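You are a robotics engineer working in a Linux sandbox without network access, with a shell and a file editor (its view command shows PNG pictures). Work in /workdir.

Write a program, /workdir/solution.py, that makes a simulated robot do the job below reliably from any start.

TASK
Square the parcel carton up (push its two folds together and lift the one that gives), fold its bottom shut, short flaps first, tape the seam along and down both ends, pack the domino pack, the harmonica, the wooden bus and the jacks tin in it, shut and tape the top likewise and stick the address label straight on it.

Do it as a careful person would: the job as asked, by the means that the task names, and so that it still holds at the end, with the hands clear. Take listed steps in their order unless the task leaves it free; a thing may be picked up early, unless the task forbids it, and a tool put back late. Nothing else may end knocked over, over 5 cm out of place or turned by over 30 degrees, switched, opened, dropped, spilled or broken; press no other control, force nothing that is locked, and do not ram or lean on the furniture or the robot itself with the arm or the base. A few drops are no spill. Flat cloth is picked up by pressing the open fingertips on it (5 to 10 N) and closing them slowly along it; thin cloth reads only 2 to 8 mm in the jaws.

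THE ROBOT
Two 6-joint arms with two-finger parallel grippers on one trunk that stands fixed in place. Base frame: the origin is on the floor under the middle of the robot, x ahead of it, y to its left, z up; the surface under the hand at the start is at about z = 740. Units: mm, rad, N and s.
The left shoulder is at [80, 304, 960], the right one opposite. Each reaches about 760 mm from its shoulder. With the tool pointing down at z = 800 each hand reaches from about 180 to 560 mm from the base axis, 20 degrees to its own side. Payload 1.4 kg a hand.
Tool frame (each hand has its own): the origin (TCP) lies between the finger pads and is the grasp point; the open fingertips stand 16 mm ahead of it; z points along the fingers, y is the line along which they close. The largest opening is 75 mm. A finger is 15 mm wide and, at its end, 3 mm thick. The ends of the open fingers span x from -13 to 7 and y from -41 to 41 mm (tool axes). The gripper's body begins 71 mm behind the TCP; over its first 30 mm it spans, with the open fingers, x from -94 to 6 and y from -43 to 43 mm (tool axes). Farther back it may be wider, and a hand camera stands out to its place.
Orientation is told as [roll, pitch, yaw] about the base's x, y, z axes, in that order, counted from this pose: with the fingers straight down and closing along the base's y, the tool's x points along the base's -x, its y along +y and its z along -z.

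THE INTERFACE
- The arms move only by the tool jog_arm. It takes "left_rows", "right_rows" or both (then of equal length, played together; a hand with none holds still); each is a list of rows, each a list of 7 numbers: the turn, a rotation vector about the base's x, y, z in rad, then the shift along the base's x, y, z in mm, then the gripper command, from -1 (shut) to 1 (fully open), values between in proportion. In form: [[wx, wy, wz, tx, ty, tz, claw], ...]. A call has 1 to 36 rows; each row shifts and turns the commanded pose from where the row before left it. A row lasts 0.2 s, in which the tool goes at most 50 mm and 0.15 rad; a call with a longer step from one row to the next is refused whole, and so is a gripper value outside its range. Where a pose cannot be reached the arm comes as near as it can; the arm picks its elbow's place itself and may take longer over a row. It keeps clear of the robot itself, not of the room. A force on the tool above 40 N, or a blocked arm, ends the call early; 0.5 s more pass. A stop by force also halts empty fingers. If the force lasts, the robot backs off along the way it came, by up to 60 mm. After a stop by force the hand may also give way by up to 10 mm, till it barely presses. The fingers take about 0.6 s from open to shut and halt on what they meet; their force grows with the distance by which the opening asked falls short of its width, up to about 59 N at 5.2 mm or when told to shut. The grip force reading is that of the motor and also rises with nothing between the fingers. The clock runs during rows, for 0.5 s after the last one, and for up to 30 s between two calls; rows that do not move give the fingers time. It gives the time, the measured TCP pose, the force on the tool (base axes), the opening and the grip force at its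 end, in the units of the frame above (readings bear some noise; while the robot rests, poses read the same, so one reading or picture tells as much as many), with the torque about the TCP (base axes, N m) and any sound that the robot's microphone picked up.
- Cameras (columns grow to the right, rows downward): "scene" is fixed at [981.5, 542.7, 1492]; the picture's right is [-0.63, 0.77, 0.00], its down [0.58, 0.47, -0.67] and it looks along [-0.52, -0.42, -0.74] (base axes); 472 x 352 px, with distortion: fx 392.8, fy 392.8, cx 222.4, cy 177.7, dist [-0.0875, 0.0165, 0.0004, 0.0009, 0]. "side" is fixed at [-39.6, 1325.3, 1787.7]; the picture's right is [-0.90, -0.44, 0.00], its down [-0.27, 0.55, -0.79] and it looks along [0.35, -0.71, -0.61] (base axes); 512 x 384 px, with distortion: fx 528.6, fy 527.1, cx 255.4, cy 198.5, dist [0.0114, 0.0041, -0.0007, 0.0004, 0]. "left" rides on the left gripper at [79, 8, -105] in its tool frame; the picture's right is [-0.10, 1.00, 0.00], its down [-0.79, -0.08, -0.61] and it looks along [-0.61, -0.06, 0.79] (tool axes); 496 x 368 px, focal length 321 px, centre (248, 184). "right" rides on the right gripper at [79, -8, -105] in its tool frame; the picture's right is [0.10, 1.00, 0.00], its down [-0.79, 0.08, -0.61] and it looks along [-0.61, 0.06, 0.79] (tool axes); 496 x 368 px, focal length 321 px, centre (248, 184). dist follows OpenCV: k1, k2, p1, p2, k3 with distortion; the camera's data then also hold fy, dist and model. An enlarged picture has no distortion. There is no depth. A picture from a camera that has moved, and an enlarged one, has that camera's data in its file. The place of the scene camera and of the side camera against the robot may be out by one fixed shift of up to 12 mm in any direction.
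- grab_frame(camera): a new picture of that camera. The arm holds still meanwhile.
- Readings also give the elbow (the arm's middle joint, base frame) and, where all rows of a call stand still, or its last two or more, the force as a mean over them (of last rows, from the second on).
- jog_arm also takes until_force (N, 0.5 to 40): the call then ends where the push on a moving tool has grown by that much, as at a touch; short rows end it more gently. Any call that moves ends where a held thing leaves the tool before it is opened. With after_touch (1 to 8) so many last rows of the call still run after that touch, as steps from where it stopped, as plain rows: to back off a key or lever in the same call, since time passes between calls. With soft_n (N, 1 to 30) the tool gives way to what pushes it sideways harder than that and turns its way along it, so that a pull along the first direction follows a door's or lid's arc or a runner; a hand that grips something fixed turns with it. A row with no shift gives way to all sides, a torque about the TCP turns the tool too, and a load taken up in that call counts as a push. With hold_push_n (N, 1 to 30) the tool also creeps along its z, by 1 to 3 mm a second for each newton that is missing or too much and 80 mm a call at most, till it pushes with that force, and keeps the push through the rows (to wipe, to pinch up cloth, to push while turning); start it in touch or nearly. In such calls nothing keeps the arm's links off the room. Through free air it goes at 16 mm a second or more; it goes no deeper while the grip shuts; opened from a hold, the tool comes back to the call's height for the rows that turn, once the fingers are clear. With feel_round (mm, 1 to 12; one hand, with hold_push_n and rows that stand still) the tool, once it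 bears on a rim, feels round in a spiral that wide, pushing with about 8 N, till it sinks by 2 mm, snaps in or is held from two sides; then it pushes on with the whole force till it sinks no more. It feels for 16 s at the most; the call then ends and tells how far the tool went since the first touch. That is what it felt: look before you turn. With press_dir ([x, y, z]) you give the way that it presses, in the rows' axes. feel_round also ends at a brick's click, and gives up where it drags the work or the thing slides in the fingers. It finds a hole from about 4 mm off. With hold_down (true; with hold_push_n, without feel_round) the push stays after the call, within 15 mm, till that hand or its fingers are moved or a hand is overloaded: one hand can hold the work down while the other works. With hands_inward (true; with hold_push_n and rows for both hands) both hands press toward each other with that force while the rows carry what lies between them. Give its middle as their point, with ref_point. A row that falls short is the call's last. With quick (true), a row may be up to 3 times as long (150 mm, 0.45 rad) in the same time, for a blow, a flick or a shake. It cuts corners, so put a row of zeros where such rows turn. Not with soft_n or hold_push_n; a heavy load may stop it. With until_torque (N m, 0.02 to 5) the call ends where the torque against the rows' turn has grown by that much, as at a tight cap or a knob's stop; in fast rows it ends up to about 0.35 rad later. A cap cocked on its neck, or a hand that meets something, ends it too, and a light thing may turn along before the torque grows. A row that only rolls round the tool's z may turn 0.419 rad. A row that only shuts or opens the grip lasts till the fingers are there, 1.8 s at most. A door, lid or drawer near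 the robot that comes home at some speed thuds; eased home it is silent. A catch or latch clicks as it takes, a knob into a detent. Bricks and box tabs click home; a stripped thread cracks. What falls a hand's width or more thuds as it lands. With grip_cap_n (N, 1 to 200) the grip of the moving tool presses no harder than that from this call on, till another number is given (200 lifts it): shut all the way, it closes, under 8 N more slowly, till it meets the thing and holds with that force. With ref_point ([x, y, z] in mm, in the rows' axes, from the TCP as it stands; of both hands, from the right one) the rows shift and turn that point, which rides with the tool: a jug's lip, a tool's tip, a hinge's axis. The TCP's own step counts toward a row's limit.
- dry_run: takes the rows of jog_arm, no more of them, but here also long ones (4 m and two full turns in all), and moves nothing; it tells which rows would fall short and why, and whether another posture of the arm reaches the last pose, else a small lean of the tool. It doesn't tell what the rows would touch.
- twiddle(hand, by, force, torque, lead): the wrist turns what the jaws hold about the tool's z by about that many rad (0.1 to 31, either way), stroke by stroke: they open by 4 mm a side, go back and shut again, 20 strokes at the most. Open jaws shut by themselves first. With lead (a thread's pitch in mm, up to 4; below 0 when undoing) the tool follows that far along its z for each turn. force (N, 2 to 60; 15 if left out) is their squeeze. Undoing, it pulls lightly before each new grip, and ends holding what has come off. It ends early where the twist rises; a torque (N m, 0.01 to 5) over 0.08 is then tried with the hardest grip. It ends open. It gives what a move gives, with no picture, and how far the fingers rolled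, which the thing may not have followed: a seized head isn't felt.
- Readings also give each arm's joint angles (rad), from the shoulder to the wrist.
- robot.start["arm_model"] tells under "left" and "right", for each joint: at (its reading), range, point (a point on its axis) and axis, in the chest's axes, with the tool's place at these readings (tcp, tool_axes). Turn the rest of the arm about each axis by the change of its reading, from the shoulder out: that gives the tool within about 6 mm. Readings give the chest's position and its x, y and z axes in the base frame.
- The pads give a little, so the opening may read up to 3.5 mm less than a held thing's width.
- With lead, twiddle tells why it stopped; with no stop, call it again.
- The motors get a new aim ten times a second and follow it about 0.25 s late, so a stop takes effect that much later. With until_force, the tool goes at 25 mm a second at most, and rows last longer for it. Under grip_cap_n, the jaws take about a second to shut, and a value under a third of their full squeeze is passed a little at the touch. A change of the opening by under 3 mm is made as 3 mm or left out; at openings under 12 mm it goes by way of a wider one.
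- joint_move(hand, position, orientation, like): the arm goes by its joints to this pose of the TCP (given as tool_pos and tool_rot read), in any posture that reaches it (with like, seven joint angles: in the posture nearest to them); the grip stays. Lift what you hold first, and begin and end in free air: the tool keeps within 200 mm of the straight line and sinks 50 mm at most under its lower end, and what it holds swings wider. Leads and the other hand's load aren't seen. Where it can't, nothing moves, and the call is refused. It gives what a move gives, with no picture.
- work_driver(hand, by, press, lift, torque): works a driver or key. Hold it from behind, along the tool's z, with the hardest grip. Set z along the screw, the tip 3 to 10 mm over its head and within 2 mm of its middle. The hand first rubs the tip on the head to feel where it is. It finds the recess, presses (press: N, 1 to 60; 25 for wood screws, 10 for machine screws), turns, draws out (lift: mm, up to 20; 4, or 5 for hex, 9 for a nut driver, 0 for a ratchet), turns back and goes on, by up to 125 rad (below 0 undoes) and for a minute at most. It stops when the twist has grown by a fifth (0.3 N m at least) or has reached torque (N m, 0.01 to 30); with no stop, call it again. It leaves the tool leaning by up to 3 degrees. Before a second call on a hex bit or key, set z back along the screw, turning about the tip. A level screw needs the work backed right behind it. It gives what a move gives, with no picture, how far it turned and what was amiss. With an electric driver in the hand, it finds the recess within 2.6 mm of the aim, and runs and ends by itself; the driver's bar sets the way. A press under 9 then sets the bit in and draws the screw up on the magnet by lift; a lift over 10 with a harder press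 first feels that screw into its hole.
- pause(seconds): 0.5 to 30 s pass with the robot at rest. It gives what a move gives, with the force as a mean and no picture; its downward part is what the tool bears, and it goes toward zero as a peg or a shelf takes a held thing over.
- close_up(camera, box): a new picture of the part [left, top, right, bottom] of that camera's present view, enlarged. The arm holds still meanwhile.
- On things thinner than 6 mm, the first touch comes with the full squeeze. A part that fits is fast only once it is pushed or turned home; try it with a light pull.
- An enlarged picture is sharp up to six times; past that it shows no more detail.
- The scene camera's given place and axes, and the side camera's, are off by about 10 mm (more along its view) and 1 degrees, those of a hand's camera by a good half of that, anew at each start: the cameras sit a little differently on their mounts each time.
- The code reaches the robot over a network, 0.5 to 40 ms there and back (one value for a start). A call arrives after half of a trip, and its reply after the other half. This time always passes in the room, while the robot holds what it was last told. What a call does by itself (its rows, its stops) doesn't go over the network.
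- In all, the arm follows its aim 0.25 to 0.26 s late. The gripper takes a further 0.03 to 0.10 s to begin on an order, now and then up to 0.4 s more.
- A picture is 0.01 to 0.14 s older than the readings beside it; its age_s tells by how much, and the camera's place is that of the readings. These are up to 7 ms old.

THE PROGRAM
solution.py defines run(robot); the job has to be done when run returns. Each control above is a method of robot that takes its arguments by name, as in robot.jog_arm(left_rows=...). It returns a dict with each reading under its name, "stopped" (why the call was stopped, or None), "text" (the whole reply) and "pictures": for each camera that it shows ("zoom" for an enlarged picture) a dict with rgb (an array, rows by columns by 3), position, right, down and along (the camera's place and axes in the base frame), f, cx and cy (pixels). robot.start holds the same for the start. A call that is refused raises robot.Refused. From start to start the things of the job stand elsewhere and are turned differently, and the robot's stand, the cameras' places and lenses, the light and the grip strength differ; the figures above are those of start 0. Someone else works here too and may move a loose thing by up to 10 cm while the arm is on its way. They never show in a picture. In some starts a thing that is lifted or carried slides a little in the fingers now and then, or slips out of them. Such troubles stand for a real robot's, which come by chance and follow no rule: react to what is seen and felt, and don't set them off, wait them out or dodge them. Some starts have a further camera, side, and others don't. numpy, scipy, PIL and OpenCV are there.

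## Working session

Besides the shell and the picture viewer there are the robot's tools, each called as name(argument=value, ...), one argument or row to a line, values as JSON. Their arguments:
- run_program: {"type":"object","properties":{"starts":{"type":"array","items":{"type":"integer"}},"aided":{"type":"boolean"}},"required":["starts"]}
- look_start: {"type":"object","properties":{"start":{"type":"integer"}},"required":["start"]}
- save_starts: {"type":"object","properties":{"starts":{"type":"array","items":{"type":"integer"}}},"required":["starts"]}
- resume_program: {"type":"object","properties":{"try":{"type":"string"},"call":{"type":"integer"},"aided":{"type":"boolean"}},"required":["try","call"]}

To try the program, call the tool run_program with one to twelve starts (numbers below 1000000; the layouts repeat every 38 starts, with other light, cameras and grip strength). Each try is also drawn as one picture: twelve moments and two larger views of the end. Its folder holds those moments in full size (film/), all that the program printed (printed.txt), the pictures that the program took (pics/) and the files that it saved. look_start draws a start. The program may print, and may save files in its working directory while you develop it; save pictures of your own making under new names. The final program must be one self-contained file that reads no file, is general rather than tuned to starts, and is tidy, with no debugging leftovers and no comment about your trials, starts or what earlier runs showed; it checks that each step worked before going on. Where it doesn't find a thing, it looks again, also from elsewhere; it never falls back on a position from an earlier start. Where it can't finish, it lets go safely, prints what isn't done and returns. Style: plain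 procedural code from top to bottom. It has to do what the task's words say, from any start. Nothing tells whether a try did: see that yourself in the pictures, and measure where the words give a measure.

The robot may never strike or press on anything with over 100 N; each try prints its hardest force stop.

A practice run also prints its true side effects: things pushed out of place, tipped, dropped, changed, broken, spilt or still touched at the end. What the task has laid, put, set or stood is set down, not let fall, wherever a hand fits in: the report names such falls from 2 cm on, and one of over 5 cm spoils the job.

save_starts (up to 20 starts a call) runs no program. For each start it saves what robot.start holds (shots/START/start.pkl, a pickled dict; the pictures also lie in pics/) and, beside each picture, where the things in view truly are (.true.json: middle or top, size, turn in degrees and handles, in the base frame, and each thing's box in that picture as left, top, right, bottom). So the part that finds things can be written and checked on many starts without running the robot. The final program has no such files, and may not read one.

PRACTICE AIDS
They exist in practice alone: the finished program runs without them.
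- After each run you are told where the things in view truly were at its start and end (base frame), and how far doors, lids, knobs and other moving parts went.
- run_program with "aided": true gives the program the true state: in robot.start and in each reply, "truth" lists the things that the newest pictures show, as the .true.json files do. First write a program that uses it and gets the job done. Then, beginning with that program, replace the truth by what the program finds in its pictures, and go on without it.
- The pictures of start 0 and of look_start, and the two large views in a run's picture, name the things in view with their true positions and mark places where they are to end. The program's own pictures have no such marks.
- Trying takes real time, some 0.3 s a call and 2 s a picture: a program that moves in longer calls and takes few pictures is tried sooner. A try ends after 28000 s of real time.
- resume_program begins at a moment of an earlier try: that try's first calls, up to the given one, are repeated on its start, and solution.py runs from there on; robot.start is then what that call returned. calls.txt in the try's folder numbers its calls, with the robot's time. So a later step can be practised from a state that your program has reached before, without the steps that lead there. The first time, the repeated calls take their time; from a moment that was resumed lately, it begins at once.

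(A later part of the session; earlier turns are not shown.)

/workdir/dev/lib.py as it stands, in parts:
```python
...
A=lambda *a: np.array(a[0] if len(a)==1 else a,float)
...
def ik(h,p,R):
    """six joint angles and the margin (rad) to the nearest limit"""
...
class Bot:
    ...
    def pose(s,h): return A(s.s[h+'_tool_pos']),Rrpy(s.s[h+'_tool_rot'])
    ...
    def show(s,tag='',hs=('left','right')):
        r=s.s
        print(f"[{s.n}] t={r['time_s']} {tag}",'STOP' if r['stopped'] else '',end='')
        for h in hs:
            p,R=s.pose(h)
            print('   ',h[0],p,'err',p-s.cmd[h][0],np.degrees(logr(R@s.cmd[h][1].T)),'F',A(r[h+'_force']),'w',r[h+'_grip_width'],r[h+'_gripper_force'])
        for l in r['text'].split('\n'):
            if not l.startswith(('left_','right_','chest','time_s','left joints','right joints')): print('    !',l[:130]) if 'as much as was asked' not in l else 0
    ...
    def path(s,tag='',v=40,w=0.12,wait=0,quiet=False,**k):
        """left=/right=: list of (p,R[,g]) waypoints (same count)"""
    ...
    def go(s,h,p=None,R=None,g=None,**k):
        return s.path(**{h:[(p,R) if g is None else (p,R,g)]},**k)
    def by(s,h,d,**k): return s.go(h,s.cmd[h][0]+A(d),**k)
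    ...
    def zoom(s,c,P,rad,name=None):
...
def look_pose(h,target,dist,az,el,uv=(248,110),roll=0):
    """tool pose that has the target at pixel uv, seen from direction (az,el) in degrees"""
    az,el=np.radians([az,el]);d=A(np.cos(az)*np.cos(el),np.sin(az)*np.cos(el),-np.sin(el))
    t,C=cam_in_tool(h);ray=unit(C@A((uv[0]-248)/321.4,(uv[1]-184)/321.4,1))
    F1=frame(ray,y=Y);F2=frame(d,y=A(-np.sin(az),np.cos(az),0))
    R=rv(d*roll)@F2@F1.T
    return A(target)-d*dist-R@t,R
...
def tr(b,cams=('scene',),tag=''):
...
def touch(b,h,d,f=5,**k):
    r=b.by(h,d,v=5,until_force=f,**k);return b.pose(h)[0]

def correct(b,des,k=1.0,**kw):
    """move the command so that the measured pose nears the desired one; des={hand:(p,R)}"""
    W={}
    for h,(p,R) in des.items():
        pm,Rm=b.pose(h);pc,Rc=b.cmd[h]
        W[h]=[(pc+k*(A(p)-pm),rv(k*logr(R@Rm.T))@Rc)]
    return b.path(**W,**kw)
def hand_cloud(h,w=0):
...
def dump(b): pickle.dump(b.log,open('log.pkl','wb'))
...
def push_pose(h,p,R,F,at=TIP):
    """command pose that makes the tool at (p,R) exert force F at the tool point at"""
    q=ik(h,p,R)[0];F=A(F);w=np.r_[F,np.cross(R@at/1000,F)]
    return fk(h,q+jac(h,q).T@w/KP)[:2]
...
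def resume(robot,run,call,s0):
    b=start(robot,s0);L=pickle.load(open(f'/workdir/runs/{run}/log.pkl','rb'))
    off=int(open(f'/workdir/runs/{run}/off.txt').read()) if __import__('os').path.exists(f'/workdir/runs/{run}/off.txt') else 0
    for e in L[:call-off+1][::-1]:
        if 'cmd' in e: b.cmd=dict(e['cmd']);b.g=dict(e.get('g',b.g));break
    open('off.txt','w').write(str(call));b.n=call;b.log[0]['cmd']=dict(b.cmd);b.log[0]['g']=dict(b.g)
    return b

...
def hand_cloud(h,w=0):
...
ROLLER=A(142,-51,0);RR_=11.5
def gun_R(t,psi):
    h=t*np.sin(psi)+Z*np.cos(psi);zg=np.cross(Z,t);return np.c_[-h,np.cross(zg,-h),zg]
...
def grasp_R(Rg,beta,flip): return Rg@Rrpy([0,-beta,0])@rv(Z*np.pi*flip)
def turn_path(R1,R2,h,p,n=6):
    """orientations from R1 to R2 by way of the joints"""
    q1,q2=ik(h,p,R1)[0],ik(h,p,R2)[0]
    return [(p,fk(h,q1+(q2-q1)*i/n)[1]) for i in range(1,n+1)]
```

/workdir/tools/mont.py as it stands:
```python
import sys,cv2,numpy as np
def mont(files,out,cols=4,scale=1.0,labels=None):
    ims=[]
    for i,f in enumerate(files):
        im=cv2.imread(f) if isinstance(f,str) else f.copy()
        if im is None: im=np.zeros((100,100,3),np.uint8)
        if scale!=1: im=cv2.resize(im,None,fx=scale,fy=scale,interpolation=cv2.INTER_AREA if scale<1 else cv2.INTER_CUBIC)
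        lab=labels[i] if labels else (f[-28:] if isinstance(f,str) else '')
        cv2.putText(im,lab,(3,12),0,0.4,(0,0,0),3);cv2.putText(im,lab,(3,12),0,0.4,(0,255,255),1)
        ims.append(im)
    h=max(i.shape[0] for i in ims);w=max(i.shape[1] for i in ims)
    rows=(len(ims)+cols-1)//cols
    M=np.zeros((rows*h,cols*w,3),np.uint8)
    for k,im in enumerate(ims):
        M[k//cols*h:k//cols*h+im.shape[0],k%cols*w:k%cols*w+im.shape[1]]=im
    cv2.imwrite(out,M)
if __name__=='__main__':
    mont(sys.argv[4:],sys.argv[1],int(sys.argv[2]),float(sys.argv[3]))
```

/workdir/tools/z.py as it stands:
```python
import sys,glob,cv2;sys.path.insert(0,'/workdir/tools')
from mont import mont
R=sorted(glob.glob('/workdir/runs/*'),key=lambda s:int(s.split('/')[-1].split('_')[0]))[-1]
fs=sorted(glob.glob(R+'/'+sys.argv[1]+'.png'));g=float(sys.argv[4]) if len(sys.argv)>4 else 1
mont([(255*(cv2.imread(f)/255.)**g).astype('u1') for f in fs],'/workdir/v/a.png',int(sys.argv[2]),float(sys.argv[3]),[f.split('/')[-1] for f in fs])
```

View /workdir/v/a.png

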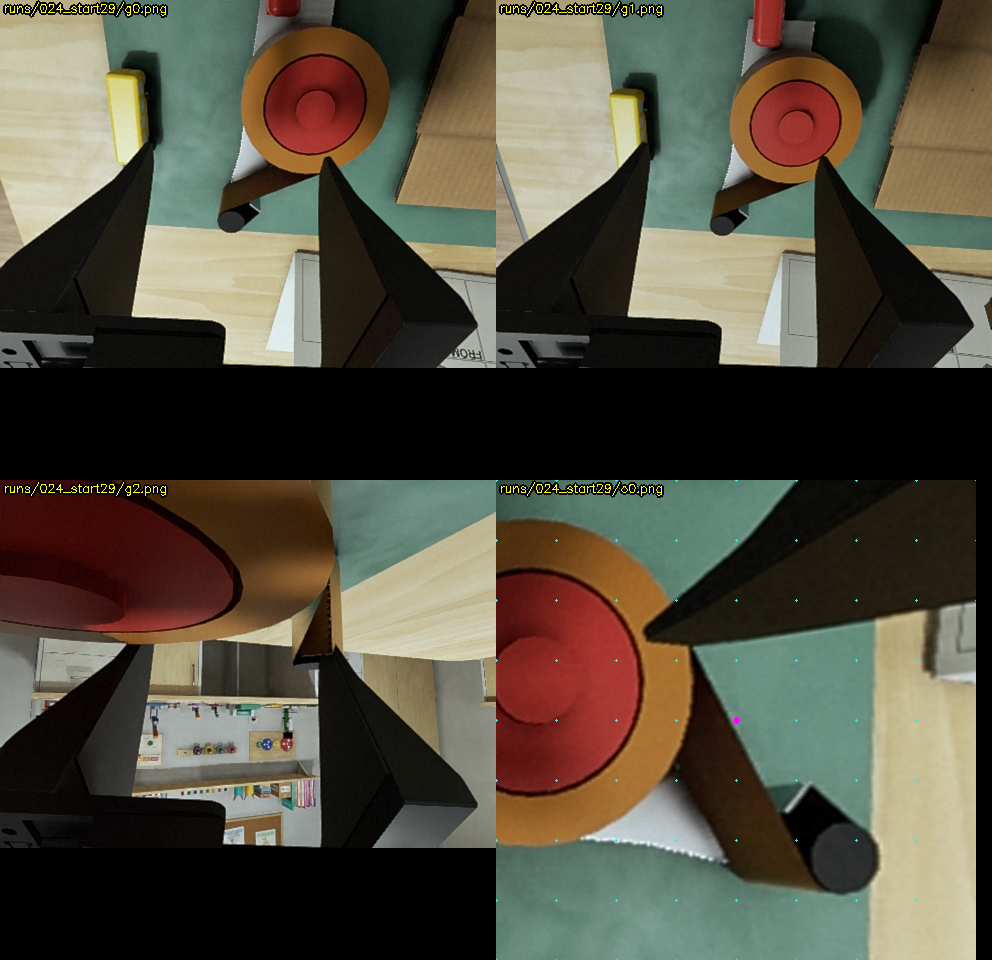

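```bash
cd /workdir; cat > solution.py <<'E'
import sys;sys.path.insert(0,'/workdir/dev')
from lib import *
def run(robot):
    b=resume(robot,'025_start29',18,29)
    G=A(-50,-21,-6)
    def roller():
        p,R=b.pose('right');Rg=R@grasp_R(np.eye(3),.2,1).T
        return p+Rg@(ROLLER-G),Rg
    P,Rg=roller();print(P)
    for i,(az,el) in enumerate(((-110,15),(-55,15))):
        p,R=look_pose('left',P,300,az,el);print(p,ik('left',p,R))
        b.path(left=turn_path(b.cmd['left'][1],R,'left',p,1))
        b.zoom('left',P+[0,0,15],55,f'n{i}')
    t=A(np.cos(2.9),np.sin(2.9),0)
    Rg=gun_R(t,.3);P2=A(450,-60,860);pp=P2+Rg@(G-ROLLER);RR=grasp_R(Rg,.2,1);print(ik('right',pp,RR))
    b.go('right',pp,RR);P,Rg=roller()
    b.zoom('left',P+[0,0,15],55,'n2');b.zoom('side',P+[0,0,15],55,'n3')
    dump(b)
E
python3 - <<'E'
import sys;sys.path.insert(0,'/workdir/dev')
from lib import *
P=A(455,-130,805)
for az,el in ((-110,15),(-100,25),(-55,15),(-70,20),(-120,30)):
    p,R=look_pose('left',P,300,az,el);print(az,el,p,ik('left',p,R), (p+hand_cloud('left',75)@R.T)[:,2].min())
G=A(-50,-21,-6)
for a in (1.6,2.6,2.9,3.2):
    t=A(np.cos(a),np.sin(a),0)
    Rg=gun_R(t,.3);P2=A(450,-60,860);pp=P2+Rg@(G-ROLLER);RR=grasp_R(Rg,.2,1);print(a,ik('right',pp,RR))
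E
```

```text
-110 15 [506.5  19.7 876.2] (array([ 0.4,  1.1,  0.7,  1.3,  0.7, -1.5]), np.float64(0.23387260103220442)) 860.9801091888347
-100 25 [477.2  11.8 902.7] (array([ 0.5,  0.8,  1.1,  1. ,  0.9, -1.2]), np.float64(0.5702753307864055)) 885.8764262593464
-55 15 [361.9  -1.9 876.2] (array([ 0.7,  0.2,  2.3, -0.2,  1.4, -0.1]), np.float64(0.7818440201702122)) 860.9801091888347
-70 20 [400.6  11.4 889.8] (array([ 0.6,  0.3,  2. ,  0.1,  1.2, -0.4]), np.float64(1.0622360581137895)) 873.6896525901693
-120 30 [519.8 -12.1 914.8] (array([ 0.5,  1.2,  0.2,  1.7,  1. , -1.6]), np.float64(-0.6113266163838198)) 897.4476814901686
1.6 (array([ 0.9,  0.2,  1.9, -0.2,  2.5, -0.1]), np.float64(0.6559596399935423))
2.6 (array([ 0.5, -0.1,  2.2, -0.4,  1.1, -0.4]), np.float64(0.8107085820286621))
2.9 (array([ 0.3, -0. ,  2.1, -0.2,  0.7, -0.6]), np.float64(0.6307390013989738))
3.2 (array([ 0.3,  0.1,  1.9,  0.2,  0.3, -0.9]), np.float64(0.27982887317316407))
```

resume_program(
  try="025_start29",
  call=18,
  aided=true,
)

```text
start 29: the program ran to its end; ended at 41 s after 7 calls; force stops 0; side effects: parcel gun is still touched; picture: runs/026_start29/film.png
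truly, at the start (base frame, mm): parcel carton middle [401.0, 2.0, 751.0], turned -90.0 degrees; domino pack middle [280.0, 343.0, 763.0], turned 138.0 degrees; parcel carton inside top [362.0, 2.0, 827.0], turned -90.0 degrees; harmonica middle [276.0, 143.0, 759.0], turned 8.0 degrees; wooden bus middle [451.0, -513.0, 764.0], turned -1.0 degrees; jacks tin middle [397.0, 240.0, 763.0], turned -90.0 degrees; address label middle [470.0, 237.0, 824.0], turned -90.0 degrees; parcel carton left bottom flap middle [322.0, 37.0, 757.0], turned to 0.0 degrees (shut 90.0, open 0.0); red tape gun middle [384.0, -374.0, 778.0], turned 2.0 degrees; parcel carton left wall middle [402.0, 37.0, 757.0], turned to 2.0 degrees (shut 90.0, open 0.0); parcel carton front bottom flap middle [318.0, 2.0, 751.0], turned to 0.0 degrees (shut 90.0, open 0.0); label feeder middle [503.0, 237.0, 786.0], turned -90.0 degrees; parcel carton left top flap middle [481.0, 37.0, 757.0], turned to 0.0 degrees (shut 90.0, open 0.0); parcel carton front top flap middle [485.0, 2.0, 751.0], turned to 0.0 degrees (shut 90.0, open 0.0); packing board middle [401.0, -73.0, 744.0], turned -90.0 degrees; parcel carton right bottom flap middle [321.0, -183.0, 753.0], turned to -0.0 degrees (shut 90.0, open 0.0)
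truly, at the end (base frame, mm): parcel carton middle [401.0, 2.0, 751.0], turned -90.0 degrees; domino pack middle [280.0, 343.0, 763.0], turned 138.0 degrees; parcel carton inside top [362.0, 2.0, 827.0], turned -90.0 degrees; harmonica middle [276.0, 143.0, 759.0], turned 8.0 degrees; wooden bus middle [451.0, -513.0, 764.0], turned -1.0 degrees; jacks tin middle [397.0, 240.0, 763.0], turned -90.0 degrees; address label middle [470.0, 237.0, 824.0], turned -90.0 degrees; red tape gun middle [438.0, -64.0, 993.0], turned -18.0 degrees; parcel carton front bottom flap middle [318.0, 2.0, 751.0], turned to 0.0 degrees (shut 90.0, open 0.0); parcel carton left bottom flap middle [322.0, 37.0, 757.0], turned to 0.0 degrees (shut 90.0, open 0.0); parcel carton left wall middle [401.0, 37.0, 757.0], turned to 2.0 degrees (shut 90.0, open 0.0); packing board middle [401.0, -73.0, 744.0], turned -90.0 degrees; parcel carton back bottom flap middle [317.0, -148.0, 760.0], turned to 0.0 degrees (shut 90.0, open 0.0); parcel carton back wall middle [401.0, -148.0, 760.0], turned to 178.0 degrees (shut 90.0, open 0.0); parcel carton left top flap middle [481.0, 37.0, 757.0], turned to 0.0 degrees (shut 90.0, open 0.0); parcel carton front top flap middle [485.0, 2.0, 751.0], turned to 0.0 degrees (shut 90.0, open 0.0)
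truly, parts that move: parcel carton left bottom flap turns from 90 (shut) to 0 (open) degrees: 0 at the start, 0 to 0 on the way, 0 at the end; parcel carton left wall turns from 90 (shut) to 0 (open) degrees: 2 at the start, 2 to 2 on the way, 2 at the end; parcel carton front bottom flap turns from 90 (shut) to 0 (open) degrees: 0 at the start, 0 to 0 on the way, 0 at the end; parcel carton left top flap turns from 90 (shut) to 0 (open) degrees: 0 at the start, 0 to 0 on the way, 0 at the end; parcel carton front top flap turns from 90 (shut) to 0 (open) degrees: 0 at the start, 0 to 0 on the way, 0 at the end; parcel carton right bottom flap turns from 90 (shut) to 0 (open) degrees: -0 at the start, -0 to -0 on the way, 0 at the end; parcel carton right wall turns from 90 (shut) to 0 (open) degrees: 2 at the start, 2 to 2 on the way, 2 at the end; parcel carton back bottom flap turns from 90 (shut) to 0 (open) degrees: 0 at the start, 0 to 0 on the way, 0 at the end
[ 426.8 -134.3  807.1]
[478.3  15.4 878.3] (array([ 0.4,  0.9,  1. ,  1.1,  0.7, -1.4]), np.float64(0.45175707347239213))
[19] t=36.3      l [480.1  14.9 880.5] err [ 1.8 -0.5  2.2] [ 0.5 -0.1  0.4] F [-4.9  0.7  0.1] w 75.0 0.0
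[333.7  -6.2 878.3] (array([ 0.8,  0.1,  2.3, -0.2,  1.5, -0.1]), np.float64(0.7140602884937559))
[21] t=38.5      l [333.2  -5.7 878. ] err [-0.5  0.5 -0.3] [ 0.5  0.2 -0. ] F [ 1.5 -1.5 -0.9] w 75.0 0.1
(array([ 0.3, -0. ,  2.1, -0.2,  0.7, -0.6]), np.float64(0.6307390013989738))
[23] t=40.5      r [ 416.7  -51.1 1038.5] err [ -7.5  -3.6 -13.8] [-1.1  5.  -0.9] F [-2.3 -0.3 -5.6] w 21.8 60.0
```

```bash
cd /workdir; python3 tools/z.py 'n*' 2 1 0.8
```

```text
(no output)
```

View /workdir/v/a.png

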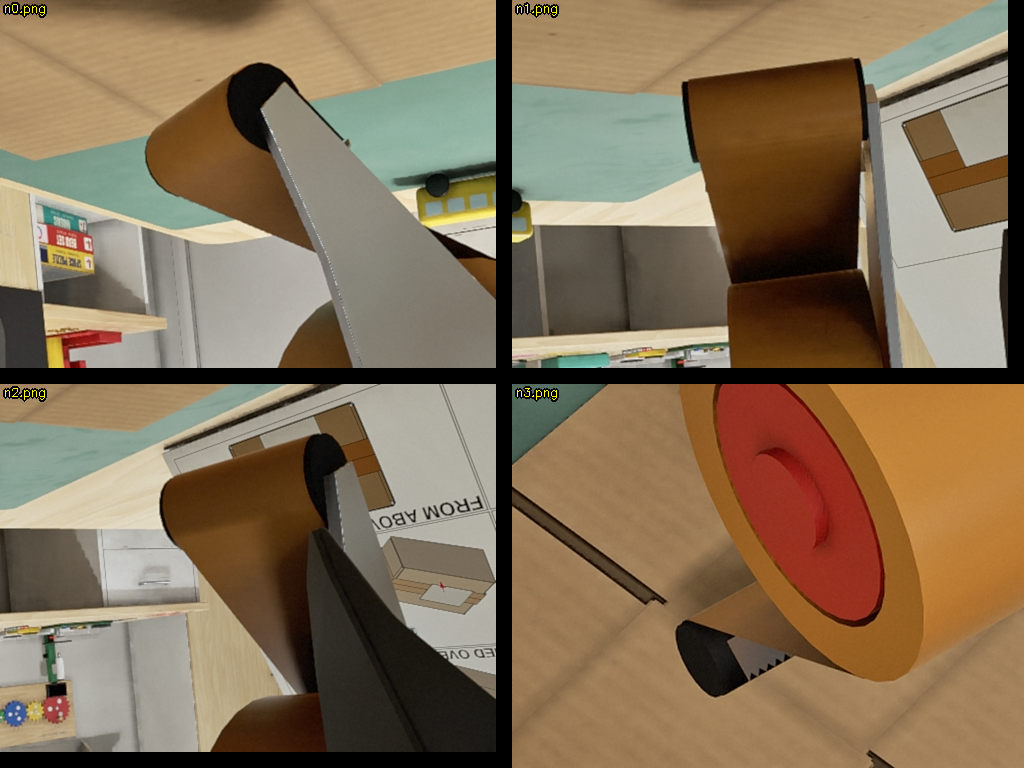

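```bash
cd /workdir; ls runs/003_start0/pics runs/004_start1/pics runs/005_start1/pics | tr '\n' ' '; python3 - <<'E'
import sys,cv2,glob;sys.path.insert(0,'tools')
from mont import mont
fs=[f for f in sorted(glob.glob('runs/003_start0/pics/*.png')) if '000_' not in f][:12]
mont([cv2.imread(f) for f in fs],'v/a.png',4,.5,[f.split('/')[-1] for f in fs])
E
```

```text
runs/003_start0/pics: 000_left.json 000_left.png 000_right.json 000_right.png 000_scene.json 000_scene.png 000_side.json 000_side.png 002_right.json 002_right.png 004_right.json 004_right.png 007_left.json 007_left.png 008_zoom.json 008_zoom.png 009_zoom.json 009_zoom.png 010_zoom.json 010_zoom.png  runs/004_start1/pics: 000_left.json 000_left.png 000_right.json 000_right.png 000_scene.json 000_scene.png 000_side.json 000_side.png 002_zoom.json 002_zoom.png 006_zoom.json 006_zoom.png 010_zoom.json 010_zoom.png 014_zoom.json 014_zoom.png 018_zoom.json 018_zoom.png 022_zoom.json 022_zoom.png 027_zoom.json 027_zoom.png 030_zoom.json 030_zoom.png 034_zoom.json 034_zoom.png 037_zoom.json 037_zoom.png 041_zoom.json 041_zoom.png 044_left.json 044_left.png 045_zoom.json 045_zoom.png  runs/005_start1/pics: 000_left.json 000_left.png 000_right.json 000_right.png 000_scene.json 000_scene.png 000_side.json 000_side.png 006_left.json 006_left.png 007_right.json 007_right.png 009_scene.json 009_scene.png 011_scene.json 011_scene.png 012_left.json 012_left.png 013_right.json 013_right.png 015_scene.json 015_scene.png 017_scene.json 017_scene.png 019_scene.json 019_scene.png 021_scene.json 021_scene.png 023_scene.json 023_scene.png 024_side.json 024_side.png 027_scene.json 027_scene.png 
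```

View /workdir/v/a.png

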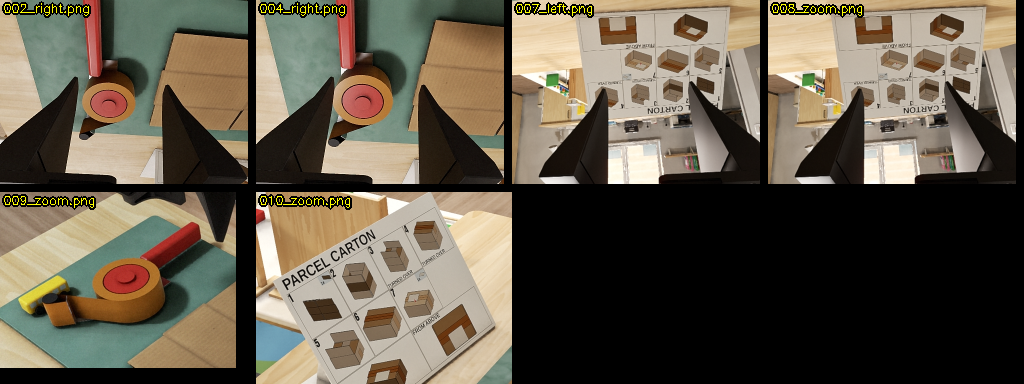

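```bash
cd /workdir; python3 - <<'E'
import sys,cv2,glob,numpy as np;sys.path.insert(0,'tools')
from mont import mont
a=cv2.imread('runs/003_start0/pics/010_zoom.png');b=cv2.imread('runs/003_start0/pics/008_zoom.png')[::-1,::-1][140:,60:400]
c=cv2.imread('runs/003_start0/pics/009_zoom.png')
mont([cv2.resize(a,None,fx=1.0,fy=1.0),cv2.resize(b,None,fx=1.45,fy=1.45,interpolation=cv2.INTER_CUBIC),c,cv2.imread('runs/004_start1/pics/045_zoom.png')],'v/a.png',2,1,['']*4)
E
```

```text
(no output)
```

View /workdir/v/a.png

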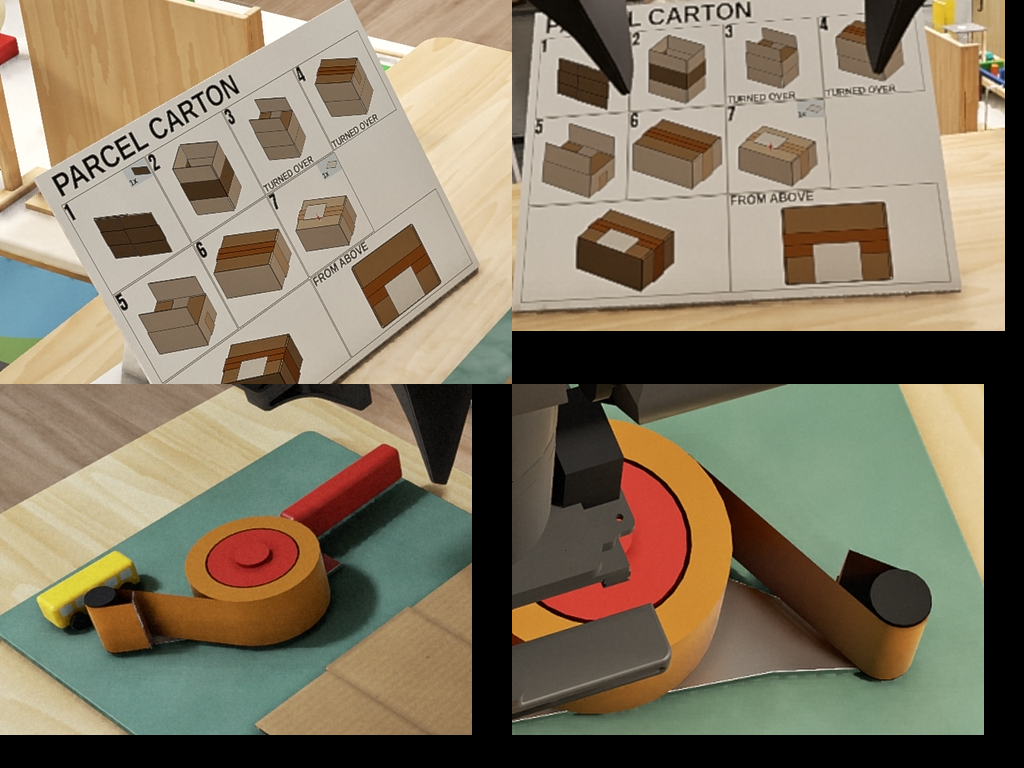

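```bash
cd /workdir; cat > solution.py <<'E'
import sys;sys.path.insert(0,'/workdir/dev')
from lib import *
def run(robot):
    b=resume(robot,'025_start29',18,29)
    G=A(-50,-21,-6)
    def roller():
        p,R=b.pose('right');Rg=R@grasp_R(np.eye(3),.2,1).T
        return p+Rg@(ROLLER-G),Rg
    def gp(P,t,psi):
        Rg=gun_R(t,psi);return A(P)+Rg@(G-ROLLER),grasp_R(Rg,.2,1)
    t=A(np.cos(2.2),np.sin(2.2),0)
    p,R=look_pose('left',A(420,-110,770),330,-70,25);b.path(left=turn_path(b.cmd['left'][1],R,'left',p,1),quiet=True)
    P=A(490,-190,830)
    b.go('right',*gp(P,t,.3));print(roller()[0])
    touch(b,'right',[0,0,-70],5);print(roller()[0]);b.show('t',['right'])
    b.by('right',[0,0,-6],wait=3);print(roller()[0])
    b.zoom('left',roller()[0],70,'n0')
    for i in range(3):
        b.by('right',t*40,v=10);print(roller()[0]);tr(b)
    b.zoom('left',roller()[0]-t*40,90,'n1');b.zoom('scene',roller()[0]-t*40,120,'n2')
    for i in range(2):
        b.by('right',[0,0,25],v=10);print(roller()[0]);tr(b)
    b.zoom('left',roller()[0]-t*40,120,'n3')
    dump(b)
E
```

```text
(no output)
```

resume_program(
  try="025_start29",
  call=18,
  aided=true,
)

```text
start 29: the program ran to its end; ended at 47 s after 18 calls; force stops 0; side effects: parcel gun is still touched; picture: runs/027_start29/film.png
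truly, at the start (base frame, mm): parcel carton middle [401.0, 2.0, 751.0], turned -90.0 degrees; domino pack middle [280.0, 343.0, 763.0], turned 138.0 degrees; parcel carton inside top [362.0, 2.0, 827.0], turned -90.0 degrees; harmonica middle [276.0, 143.0, 759.0], turned 8.0 degrees; wooden bus middle [451.0, -513.0, 764.0], turned -1.0 degrees; jacks tin middle [397.0, 240.0, 763.0], turned -90.0 degrees; address label middle [470.0, 237.0, 824.0], turned -90.0 degrees; parcel carton left bottom flap middle [322.0, 37.0, 757.0], turned to 0.0 degrees (shut 90.0, open 0.0); red tape gun middle [384.0, -374.0, 778.0], turned 2.0 degrees; parcel carton left wall middle [402.0, 37.0, 757.0], turned to 2.0 degrees (shut 90.0, open 0.0); parcel carton front bottom flap middle [318.0, 2.0, 751.0], turned to 0.0 degrees (shut 90.0, open 0.0); label feeder middle [503.0, 237.0, 786.0], turned -90.0 degrees; parcel carton left top flap middle [481.0, 37.0, 757.0], turned to 0.0 degrees (shut 90.0, open 0.0); parcel carton front top flap middle [485.0, 2.0, 751.0], turned to 0.0 degrees (shut 90.0, open 0.0); packing board middle [401.0, -73.0, 744.0], turned -90.0 degrees; parcel carton right bottom flap middle [321.0, -183.0, 753.0], turned to -0.0 degrees (shut 90.0, open 0.0)
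truly, at the end (base frame, mm): parcel carton middle [401.0, 2.0, 751.0], turned -90.0 degrees; domino pack middle [280.0, 343.0, 763.0], turned 138.0 degrees; parcel carton inside top [362.0, 2.0, 827.0], turned -90.0 degrees; harmonica middle [276.0, 143.0, 759.0], turned 8.0 degrees; wooden bus middle [451.0, -513.0, 764.0], turned -1.0 degrees; jacks tin middle [397.0, 240.0, 763.0], turned -90.0 degrees; address label middle [470.0, 237.0, 824.0], turned -90.0 degrees; red tape gun middle [402.0, -99.0, 946.0], turned -67.0 degrees; parcel carton left bottom flap middle [322.0, 37.0, 757.0], turned to 0.0 degrees (shut 90.0, open 0.0); parcel carton left wall middle [401.0, 37.0, 757.0], turned to 2.0 degrees (shut 90.0, open 0.0); parcel carton front bottom flap middle [318.0, 2.0, 751.0], turned to 0.0 degrees (shut 90.0, open 0.0); parcel carton left top flap middle [481.0, 37.0, 757.0], turned to 0.0 degrees (shut 90.0, open 0.0); parcel carton front top flap middle [485.0, 2.0, 751.0], turned to 0.0 degrees (shut 90.0, open 0.0); packing board middle [401.0, -73.0, 744.0], turned -90.0 degrees; parcel carton back bottom flap middle [317.0, -148.0, 760.0], turned to 0.0 degrees (shut 90.0, open 0.0); parcel carton back wall middle [401.0, -148.0, 760.0], turned to 178.0 degrees (shut 90.0, open 0.0)
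truly, parts that move: parcel carton left bottom flap turns from 90 (shut) to 0 (open) degrees: 0 at the start, 0 to 0 on the way, 0 at the end; parcel carton left wall turns from 90 (shut) to 0 (open) degrees: 2 at the start, 2 to 2 on the way, 2 at the end; parcel carton front bottom flap turns from 90 (shut) to 0 (open) degrees: 0 at the start, 0 to 0 on the way, 0 at the end; parcel carton left top flap turns from 90 (shut) to 0 (open) degrees: 0 at the start, 0 to 0 on the way, 0 at the end; parcel carton front top flap turns from 90 (shut) to 0 (open) degrees: 0 at the start, 0 to 0 on the way, 0 at the end; parcel carton right bottom flap turns from 90 (shut) to 0 (open) degrees: -0 at the start, -0 to -0 on the way, -0 at the end; parcel carton back top flap turns from 90 (shut) to 0 (open) degrees: 0.4 at the start, 0.4 to 0.4 on the way, 0.4 at the end; parcel carton back wall turns from 90 (shut) to 0 (open) degrees: 178 at the start, 178 to 178 on the way, 178 at the end
[20] t=36.6      r [ 470.6 -163.2 1002.4] err [ -7.7   0.6 -19.9] [ 0.4  5.2 -0.1] F [ 2.2 -0.3 -3.5] w 21.8 60.4
[ 464.7 -188.   809.6]
[21] t=39.6  STOP    r [ 474.  -164.   962.1] err [-4.3 -0.2  9.8] [ 0.6  2.9 -0.2] F [ 0.7  0.5 -0.8] w 21.8 60.2
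[ 475.8 -188.3  769.2]
[21] t=39.6 t STOP    r [ 474.  -164.   962.1] err [0. 0. 0.] [0. 0. 0.] F [ 0.7  0.5 -0.8] w 21.8 60.2
[22] t=40.9      r [ 475.  -163.7  961.1] err [1.  0.3 5. ] [ 0.1 -0.7  0. ] F [-0.9  0.3  3. ] w 21.8 60.3
[ 479.3 -187.6  768.2]
[24] t=42.2      r [ 454.7 -134.3  962. ] err [ 4.2 -2.6  5.9] [-0.8 -1.7 -0.1] F [ 2.3 -0.5  1.2] w 21.8 59.8
[ 462.3 -161.2  769.6]
  TRUTH  C[401.0, 2.0, 755.0] yaw-90.0 tilt2; Ktf=0; Kw=178; fbf=0; ftf=0; lbf=0; ltf=0; lw=2
[26] t=43.6      r [ 431.6 -101.4  963.2] err [ 4.7 -2.1  7.1] [-0.7 -2.2 -0.1] F [ 1.7 -0.6  3.1] w 21.8 60.5
[ 440.9 -127.9  770.8]
  TRUTH  C[401.0, 2.0, 755.0] yaw-90.0 tilt2; Ktf=0; Kw=178; fbf=0; ftf=0; lbf=0; ltf=0; lw=2
[28] t=44.9      r [407.9 -67.9 964.7] err [ 4.5 -0.9  8.6] [-0.1 -2.2 -0.1] F [-1.1 -0.7  3.5] w 21.8 60.3
[417.  -92.7 772.1]
  TRUTH  C[401.0, 2.0, 751.0] yaw-90.0 tilt0; Kbf=0; Kw=178; fbf=0; ftf=0; lbf=0; ltf=0; lw=2
[32] t=46.0      r [399.6 -71.6 967.3] err [ -3.8  -4.6 -13.8] [-1.8  2.9 -0.2] F [ 0.  -0.3 -5.7] w 21.8 59.8
[ 391.6 -101.8  775.4]
  TRUTH  C[401.0, 2.0, 751.0] yaw-90.0 tilt0; Kbf=0; Ktf=0; Kw=178; fbf=0; ftf=0; lbf=0; ltf=0; lw=2
[34] t=47.2      r [397.2 -71.2 989.4] err [ -6.2  -4.2 -16.7] [-1.9  3.7 -0. ] F [ 0.6  1.7 -5.7] w 21.8 59.3
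[ 386.7 -102.   797.7]
  TRUTH  C[401.0, 2.0, 751.0] yaw-90.0 tilt0; Kbf=0; Kw=178; fbf=0; ftf=0; lbf=0; ltf=0; lw=2
```

```bash
cd /workdir; python3 tools/z.py 'n*' 2 1 0.8
```

```text
(no output)
```

View /workdir/v/a.png

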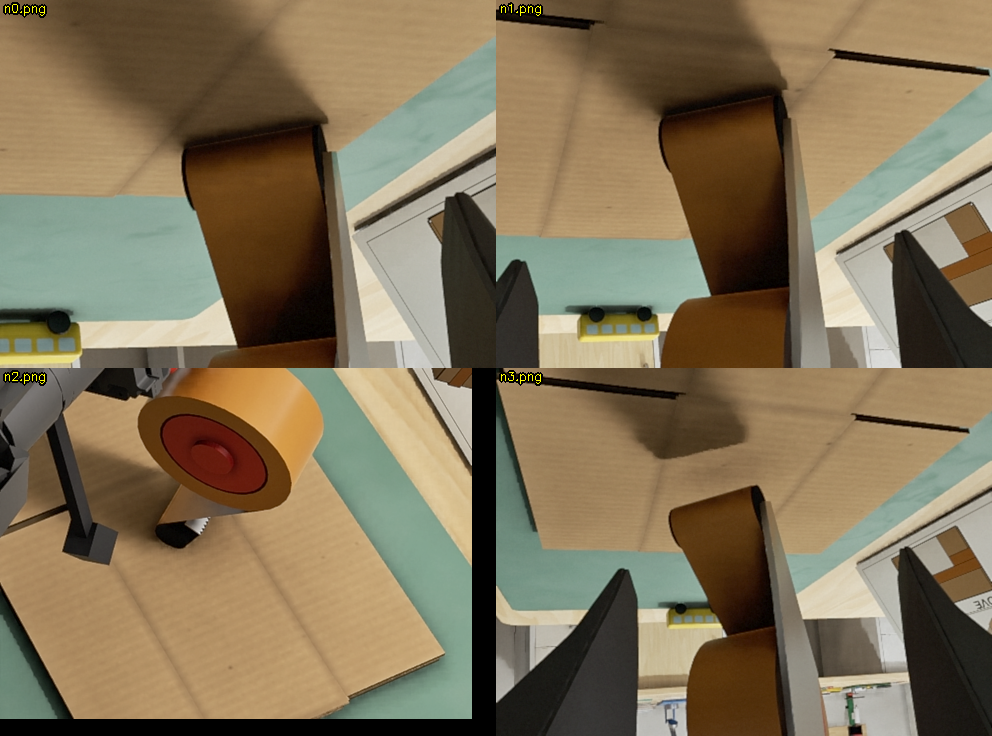

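```bash
cd /workdir; cat > solution.py <<'E'
import sys;sys.path.insert(0,'/workdir/dev')
from lib import *
G=A(-50,-21,-6)
def gp(P,t,psi):
    Rg=gun_R(t,psi);return A(P)+Rg@(G-ROLLER),grasp_R(Rg,.2,1)
def run(robot):
    b=resume(robot,'025_start29',18,29)
    def roller():
        p,R=b.pose('right');Rg=R@grasp_R(np.eye(3),.2,1).T
        return p+Rg@(ROLLER-G),Rg
    t=-X
    for i,psi in enumerate((-.45,.2,.7)):
        P=A(450,37,830)
        b.go('right',*gp(P,t,psi),quiet=True)
        correct(b,{'right':gp(P-[0,0,30],t,psi)},quiet=True)
        touch(b,'right',[0,0,-70],5);print(roller()[0])
        p,R=b.pose('right');b.go('right',*push_pose('right',p-[0,0,3],R,[0,0,-8],at=R.T@(roller()[0]-p)),wait=3);print(roller()[0])
        b.by('right',t*70,v=8);print(roller()[0]);tr(b)
        b.zoom('scene',roller()[0]-t*30,90,f'n{i}')
        b.by('right',[0,0,70],v=10);tr(b)
    b.zoom('scene',roller()[0]-t*40,120,'n3')
    dump(b)
E
python3 - <<'E'
import sys;sys.path.insert(0,'/workdir')
from solution import *
for psi in (-.45,.2,.7):
    for x in(450,380): print(psi,ik('right',*gp(A(x,37,775),-X,psi))[1])
E
```

```text
-0.45 0.2735091791293648
-0.45 0.3122533920661178
0.2 0.5140385409780598
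0.2 0.5997258073225072
0.7 0.5521333582357095
0.7 0.34144355257382264
```

resume_program(
  try="025_start29",
  call=18,
  aided=true,
)

```text
start 29: the program ran to its end; ended at 65 s after 28 calls; force stops 0; side effects: parcel gun is still touched; picture: runs/028_start29/film.png
truly, at the start (base frame, mm): parcel carton middle [401.0, 2.0, 751.0], turned -90.0 degrees; domino pack middle [280.0, 343.0, 763.0], turned 138.0 degrees; parcel carton inside top [362.0, 2.0, 827.0], turned -90.0 degrees; harmonica middle [276.0, 143.0, 759.0], turned 8.0 degrees; wooden bus middle [451.0, -513.0, 764.0], turned -1.0 degrees; jacks tin middle [397.0, 240.0, 763.0], turned -90.0 degrees; address label middle [470.0, 237.0, 824.0], turned -90.0 degrees; parcel carton left bottom flap middle [322.0, 37.0, 757.0], turned to 0.0 degrees (shut 90.0, open 0.0); red tape gun middle [384.0, -374.0, 778.0], turned 2.0 degrees; parcel carton left wall middle [402.0, 37.0, 757.0], turned to 2.0 degrees (shut 90.0, open 0.0); parcel carton front bottom flap middle [318.0, 2.0, 751.0], turned to 0.0 degrees (shut 90.0, open 0.0); label feeder middle [503.0, 237.0, 786.0], turned -90.0 degrees; parcel carton left top flap middle [481.0, 37.0, 757.0], turned to 0.0 degrees (shut 90.0, open 0.0); parcel carton front top flap middle [485.0, 2.0, 751.0], turned to 0.0 degrees (shut 90.0, open 0.0); packing board middle [401.0, -73.0, 744.0], turned -90.0 degrees; parcel carton right bottom flap middle [321.0, -183.0, 753.0], turned to -0.0 degrees (shut 90.0, open 0.0)
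truly, at the end (base frame, mm): parcel carton middle [401.0, 2.0, 751.0], turned -90.0 degrees; domino pack middle [280.0, 343.0, 763.0], turned 138.0 degrees; parcel carton inside top [362.0, 2.0, 827.0], turned -90.0 degrees; harmonica middle [276.0, 143.0, 759.0], turned 8.0 degrees; wooden bus middle [451.0, -513.0, 764.0], turned -1.0 degrees; jacks tin middle [397.0, 240.0, 763.0], turned -90.0 degrees; address label middle [470.0, 237.0, 824.0], turned -90.0 degrees; red tape gun middle [308.0, 31.0, 917.0], turned -4.0 degrees; parcel carton left bottom flap middle [321.0, 37.0, 757.0], turned to 0.3 degrees (shut 90.0, open 0.0); parcel carton front bottom flap middle [317.0, 2.0, 751.0], turned to 0.0 degrees (shut 90.0, open 0.0); parcel carton left wall middle [401.0, 37.0, 757.0], turned to 2.0 degrees (shut 90.0, open 0.0); parcel carton back bottom flap middle [317.0, -148.0, 760.0], turned to 0.0 degrees (shut 90.0, open 0.0); packing board middle [401.0, -73.0, 744.0], turned -90.0 degrees; teal painting shirt middle [381.0, 529.0, 772.0], its own corners (two of the hem, then the upper outer ends) [[296.0, 515.0, 742.0], [373.0, 533.0, 741.0], [429.0, 431.0, 741.0], [324.0, 603.0, 741.0]], the middle of its top edge [471.0, 502.0, 742.0], 20% lying open; label feeder middle [503.0, 237.0, 786.0], turned -90.0 degrees; parcel carton left top flap middle [481.0, 37.0, 757.0], turned to 0.3 degrees (shut 90.0, open 0.0)
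truly, parts that move: parcel carton left bottom flap turns from 90 (shut) to 0 (open) degrees: 0 at the start, 0 to 0.3 on the way, 0.3 at the end; parcel carton left wall turns from 90 (shut) to 0 (open) degrees: 2 at the start, 2 to 2 on the way, 2 at the end; parcel carton front bottom flap turns from 90 (shut) to 0 (open) degrees: 0 at the start, 0 to 0 on the way, 0 at the end; parcel carton left top flap turns from 90 (shut) to 0 (open) degrees: 0 at the start, 0 to 0.4 on the way, 0.3 at the end; parcel carton front top flap turns from 90 (shut) to 0 (open) degrees: 0 at the start, 0 to 0 on the way, 0 at the end; parcel carton right bottom flap turns from 90 (shut) to 0 (open) degrees: -0 at the start, -0 to -0 on the way, -0 at the end; parcel carton back top flap turns from 90 (shut) to 0 (open) degrees: 0.4 at the start, 0.4 to 0.4 on the way, 0.4 at the end; parcel carton back wall turns from 90 (shut) to 0 (open) degrees: 178 at the start, 178 to 178 on the way, 178 at the end
[21] t=37.4  STOP    r [559.   41.4 934.8] err [-0.6 -1.8 35.4] [-2.7  2.5 -1.8] F [-0.7  0.3 -1. ] w 21.8 60.2
[443.4  33.5 778.7]
[22] t=38.9      r [561.1  41.  928.4] err [-14.    1.2  15.8] [1.6 7.3 1.3] F [2.1 2.3 8.5] w 21.8 60.3
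[445.4  32.8 772.4]
[23] t=41.2      r [490.1  40.4 925.6] err [-15.    0.6  13. ] [1.6 8.2 1.7] F [3.4 0.8 8.8] w 21.8 60.2
[372.   31.4 771.4]
  TRUTH  C[401.0, 2.0, 751.0] yaw-90.0 tilt0; Ktf=0; Kw=178; fbf=0; ftf=0; lbf=0; ltf=0; lw=2
[26] t=43.2      r [506.2  38.4 974.1] err [ 1.1 -1.4 -8.5] [-0.9 -0.  -0.3] F [-2.4  0.  -5.8] w 21.8 60.2
  TRUTH  C[401.0, 2.0, 751.0] yaw-90.0 tilt0; Ktf=0; fbf=0; ftf=0; lbf=0; ltf=0; lw=2
[30] t=47.8  STOP    r [443.4  45.1 967.7] err [-0.3 -1.4 32.2] [-0.5  1.  -0.1] F [ 0.8  0.6 -1.1] w 21.8 59.6
[459.   42.4 773.9]
[31] t=49.3      r [443.4  44.9 962.9] err [11.9  8.8 31.6] [ 4.3 -7.9  1.3] F [-1.4 -1.2 12.1] w 21.8 59.7
[455.8  41.1 768.9]
[32] t=51.6      r [377.3  45.4 962.2] err [15.8  9.3 30.9] [  4.5 -10.4   0.8] F [1.7 0.6 9.7] w 21.8 60.5
[398.1  42.6 768.9]
  TRUTH  C[401.0, 2.0, 751.0] yaw-90.0 tilt0; Kw=178; fbf=0; ftf=0; lbf=0; ltf=0; lw=2
[35] t=53.5      r [355.   31.9 988.4] err [ -6.5  -4.2 -12.9] [-2.2  3.2 -0.6] F [ 0.  -0.5 -6.1] w 21.8 59.7
  TRUTH  C[401.0, 2.0, 751.0] yaw-90.0 tilt0; fbf=0; ftf=0; lbf=0; ltf=0; lw=2
[39] t=59.3  STOP    r [356.   47.7 925.9] err [-1.2 -0.4  9.1] [-0.5  0.6 -0.4] F [ 1.6  1.5 -2.2] w 21.8 60.3
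[472.9  49.3 770.6]
[40] t=61.0      r [353.5  46.4 916.8] err [21.  14.1 54.4] [  7.5 -17.7   2.1] F [-0.9 -0.1  9.6] w 21.8 59.8
[468.6  46.7 760.1]
[41] t=63.3      r [283.6  46.5 917. ] err [21.1 14.2 54.6] [  8.5 -18.2   1.5] F [2.3 1.  4.6] w 21.8 59.7
[399.9  48.9 761.2]
  TRUTH  C[401.0, 2.0, 751.0] yaw-90.0 tilt0; Kbf=0; fbf=0; ftf=0; lbf=0; ltf=0; lw=2
[44] t=65.2      r [267.7  36.3 946.8] err [ 5.2  4.  14.4] [ 2.7 -5.   0.7] F [0.7 0.8 0.4] w 21.8 60.5
  TRUTH  C[401.0, 2.0, 751.0] yaw-90.0 tilt0; Kbf=0; fbf=0; lbf=0; ltf=0; lw=2
```

```bash
cd /workdir; python3 tools/z.py 'n*' 2 1 0.8
```

```text
(no output)
```

View /workdir/v/a.png

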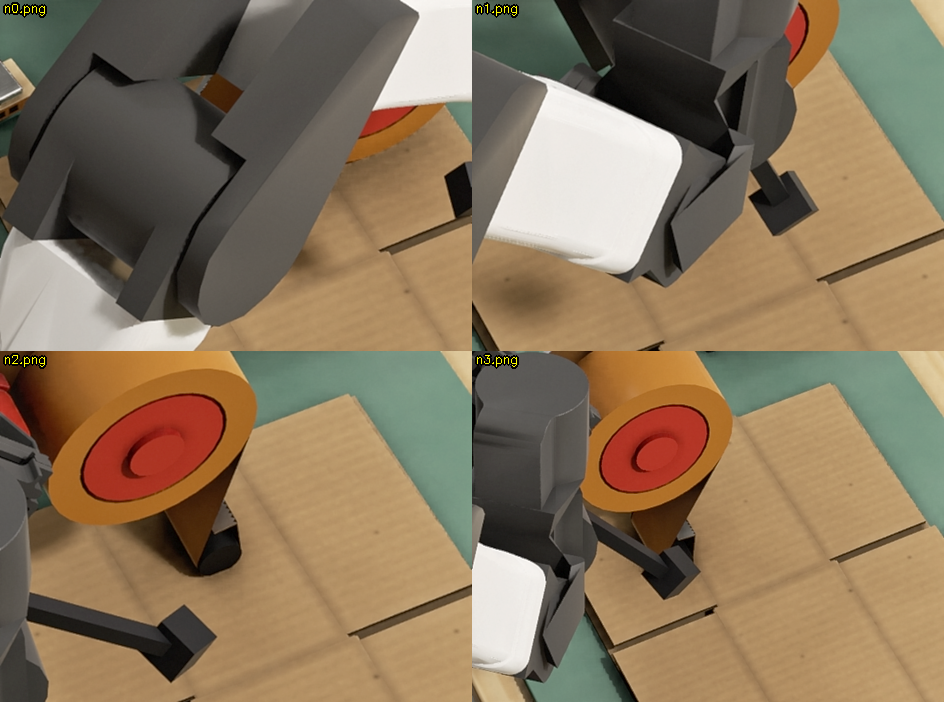

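```bash
cd /workdir
ls runs/022_start30 runs/021_start30 dev; cat runs/022_start30/*.py 2>/dev/null | head -80; cat runs/022_start30/printed.txt | cut -c1-170 | tail -60
```

```text
dev:
__pycache__
lib.py

runs/021_start30:
calls.txt
film
film.png
log.pkl
pics
printed.txt
s1.pkl
s1.png
s2.pkl
s2.png
solution.py
z30.pkl
z30.png
z60.pkl
z60.png

runs/022_start30:
calls.txt
film
film.png
log.pkl
off.txt
pics
printed.txt
s1.pkl
s1.png
s2.pkl
s2.png
solution.py
import sys;sys.path.insert(0,'/workdir/dev')
from lib import *
def run(robot):
    b=resume(robot,'021_start30',17,30);b.g={'left':-1,'right':1}
    FT=A(0,-37.5,16)
    af=lambda t,R:(A(t)-R@FT,R)
    ft=lambda:b.pose('right')[0]+b.pose('right')[1]@FT
    t0=A(367,-148,748);r0=147
    for th in(90,100,110,120,130):
        a=np.radians(th);r=130
        F=A(0,np.sin(a),np.cos(a))*1.5
        R=rv(X*1.0)@Rrpy([0,-0.45+0.6*min(1,(th-80)/20),0])
        b.go('right',*push_pose('right',*af(t0+[0,r0-r*np.cos(a),r*np.sin(a)],R),F,FT),v=10,quiet=True)
        print(th,'ang',ang(b),'F',A(b.s['right_force']),ft(),b.s['stopped'])
        if th>=110:
            c=b.cmd['right'];b.by('right',[0,-100,20],v=20,wait=2,quiet=True);print('rest',ang(b));b.go('right',*c,v=15,quiet=True)
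    tr(b)
    b.pic('scene','s1')
    b.by('right',[0,-130,30],v=10,wait=2,quiet=True);print(ang(b))
    b.call('pause',seconds=10);tr(b,())
    b.pic('scene','s2')
    dump(b)
90 ang 88.9 F [-2.9 -1.9  0.9] [366.1  -2.  876.6] None
100 ang 99.2 F [-3.5 -1.9  0.5] [365.5  19.8 875.7] None
110 ang 109.0 F [-2.4 -1.7  1. ] [364.3  41.4 871.3] None
rest 68.0
120 ang 120.8 F [ 0.  -1.7  0.8] [365.2  62.4 859.2] None
rest 75.2
130 ang 130.7 F [-2.6 -5.6  1.3] [365.6  79.2 844.9] None
rest 82.8
  TRUTH  C[466.0, 106.0, 751.0] yaw-93.0 tilt0; Kbf=-0; Kw=49; fbf=-0; ftf=0; lbf=0; rbf=3; rtf=-0; rw=131
74.4
  TRUTH  C[466.0, 106.0, 751.0] yaw-93.0 tilt0; Kbf=-0; Kw=106; fbf=-0; ftf=0; lbf=0; lw=74; rbf=2; rtf=-0; rw=74
```

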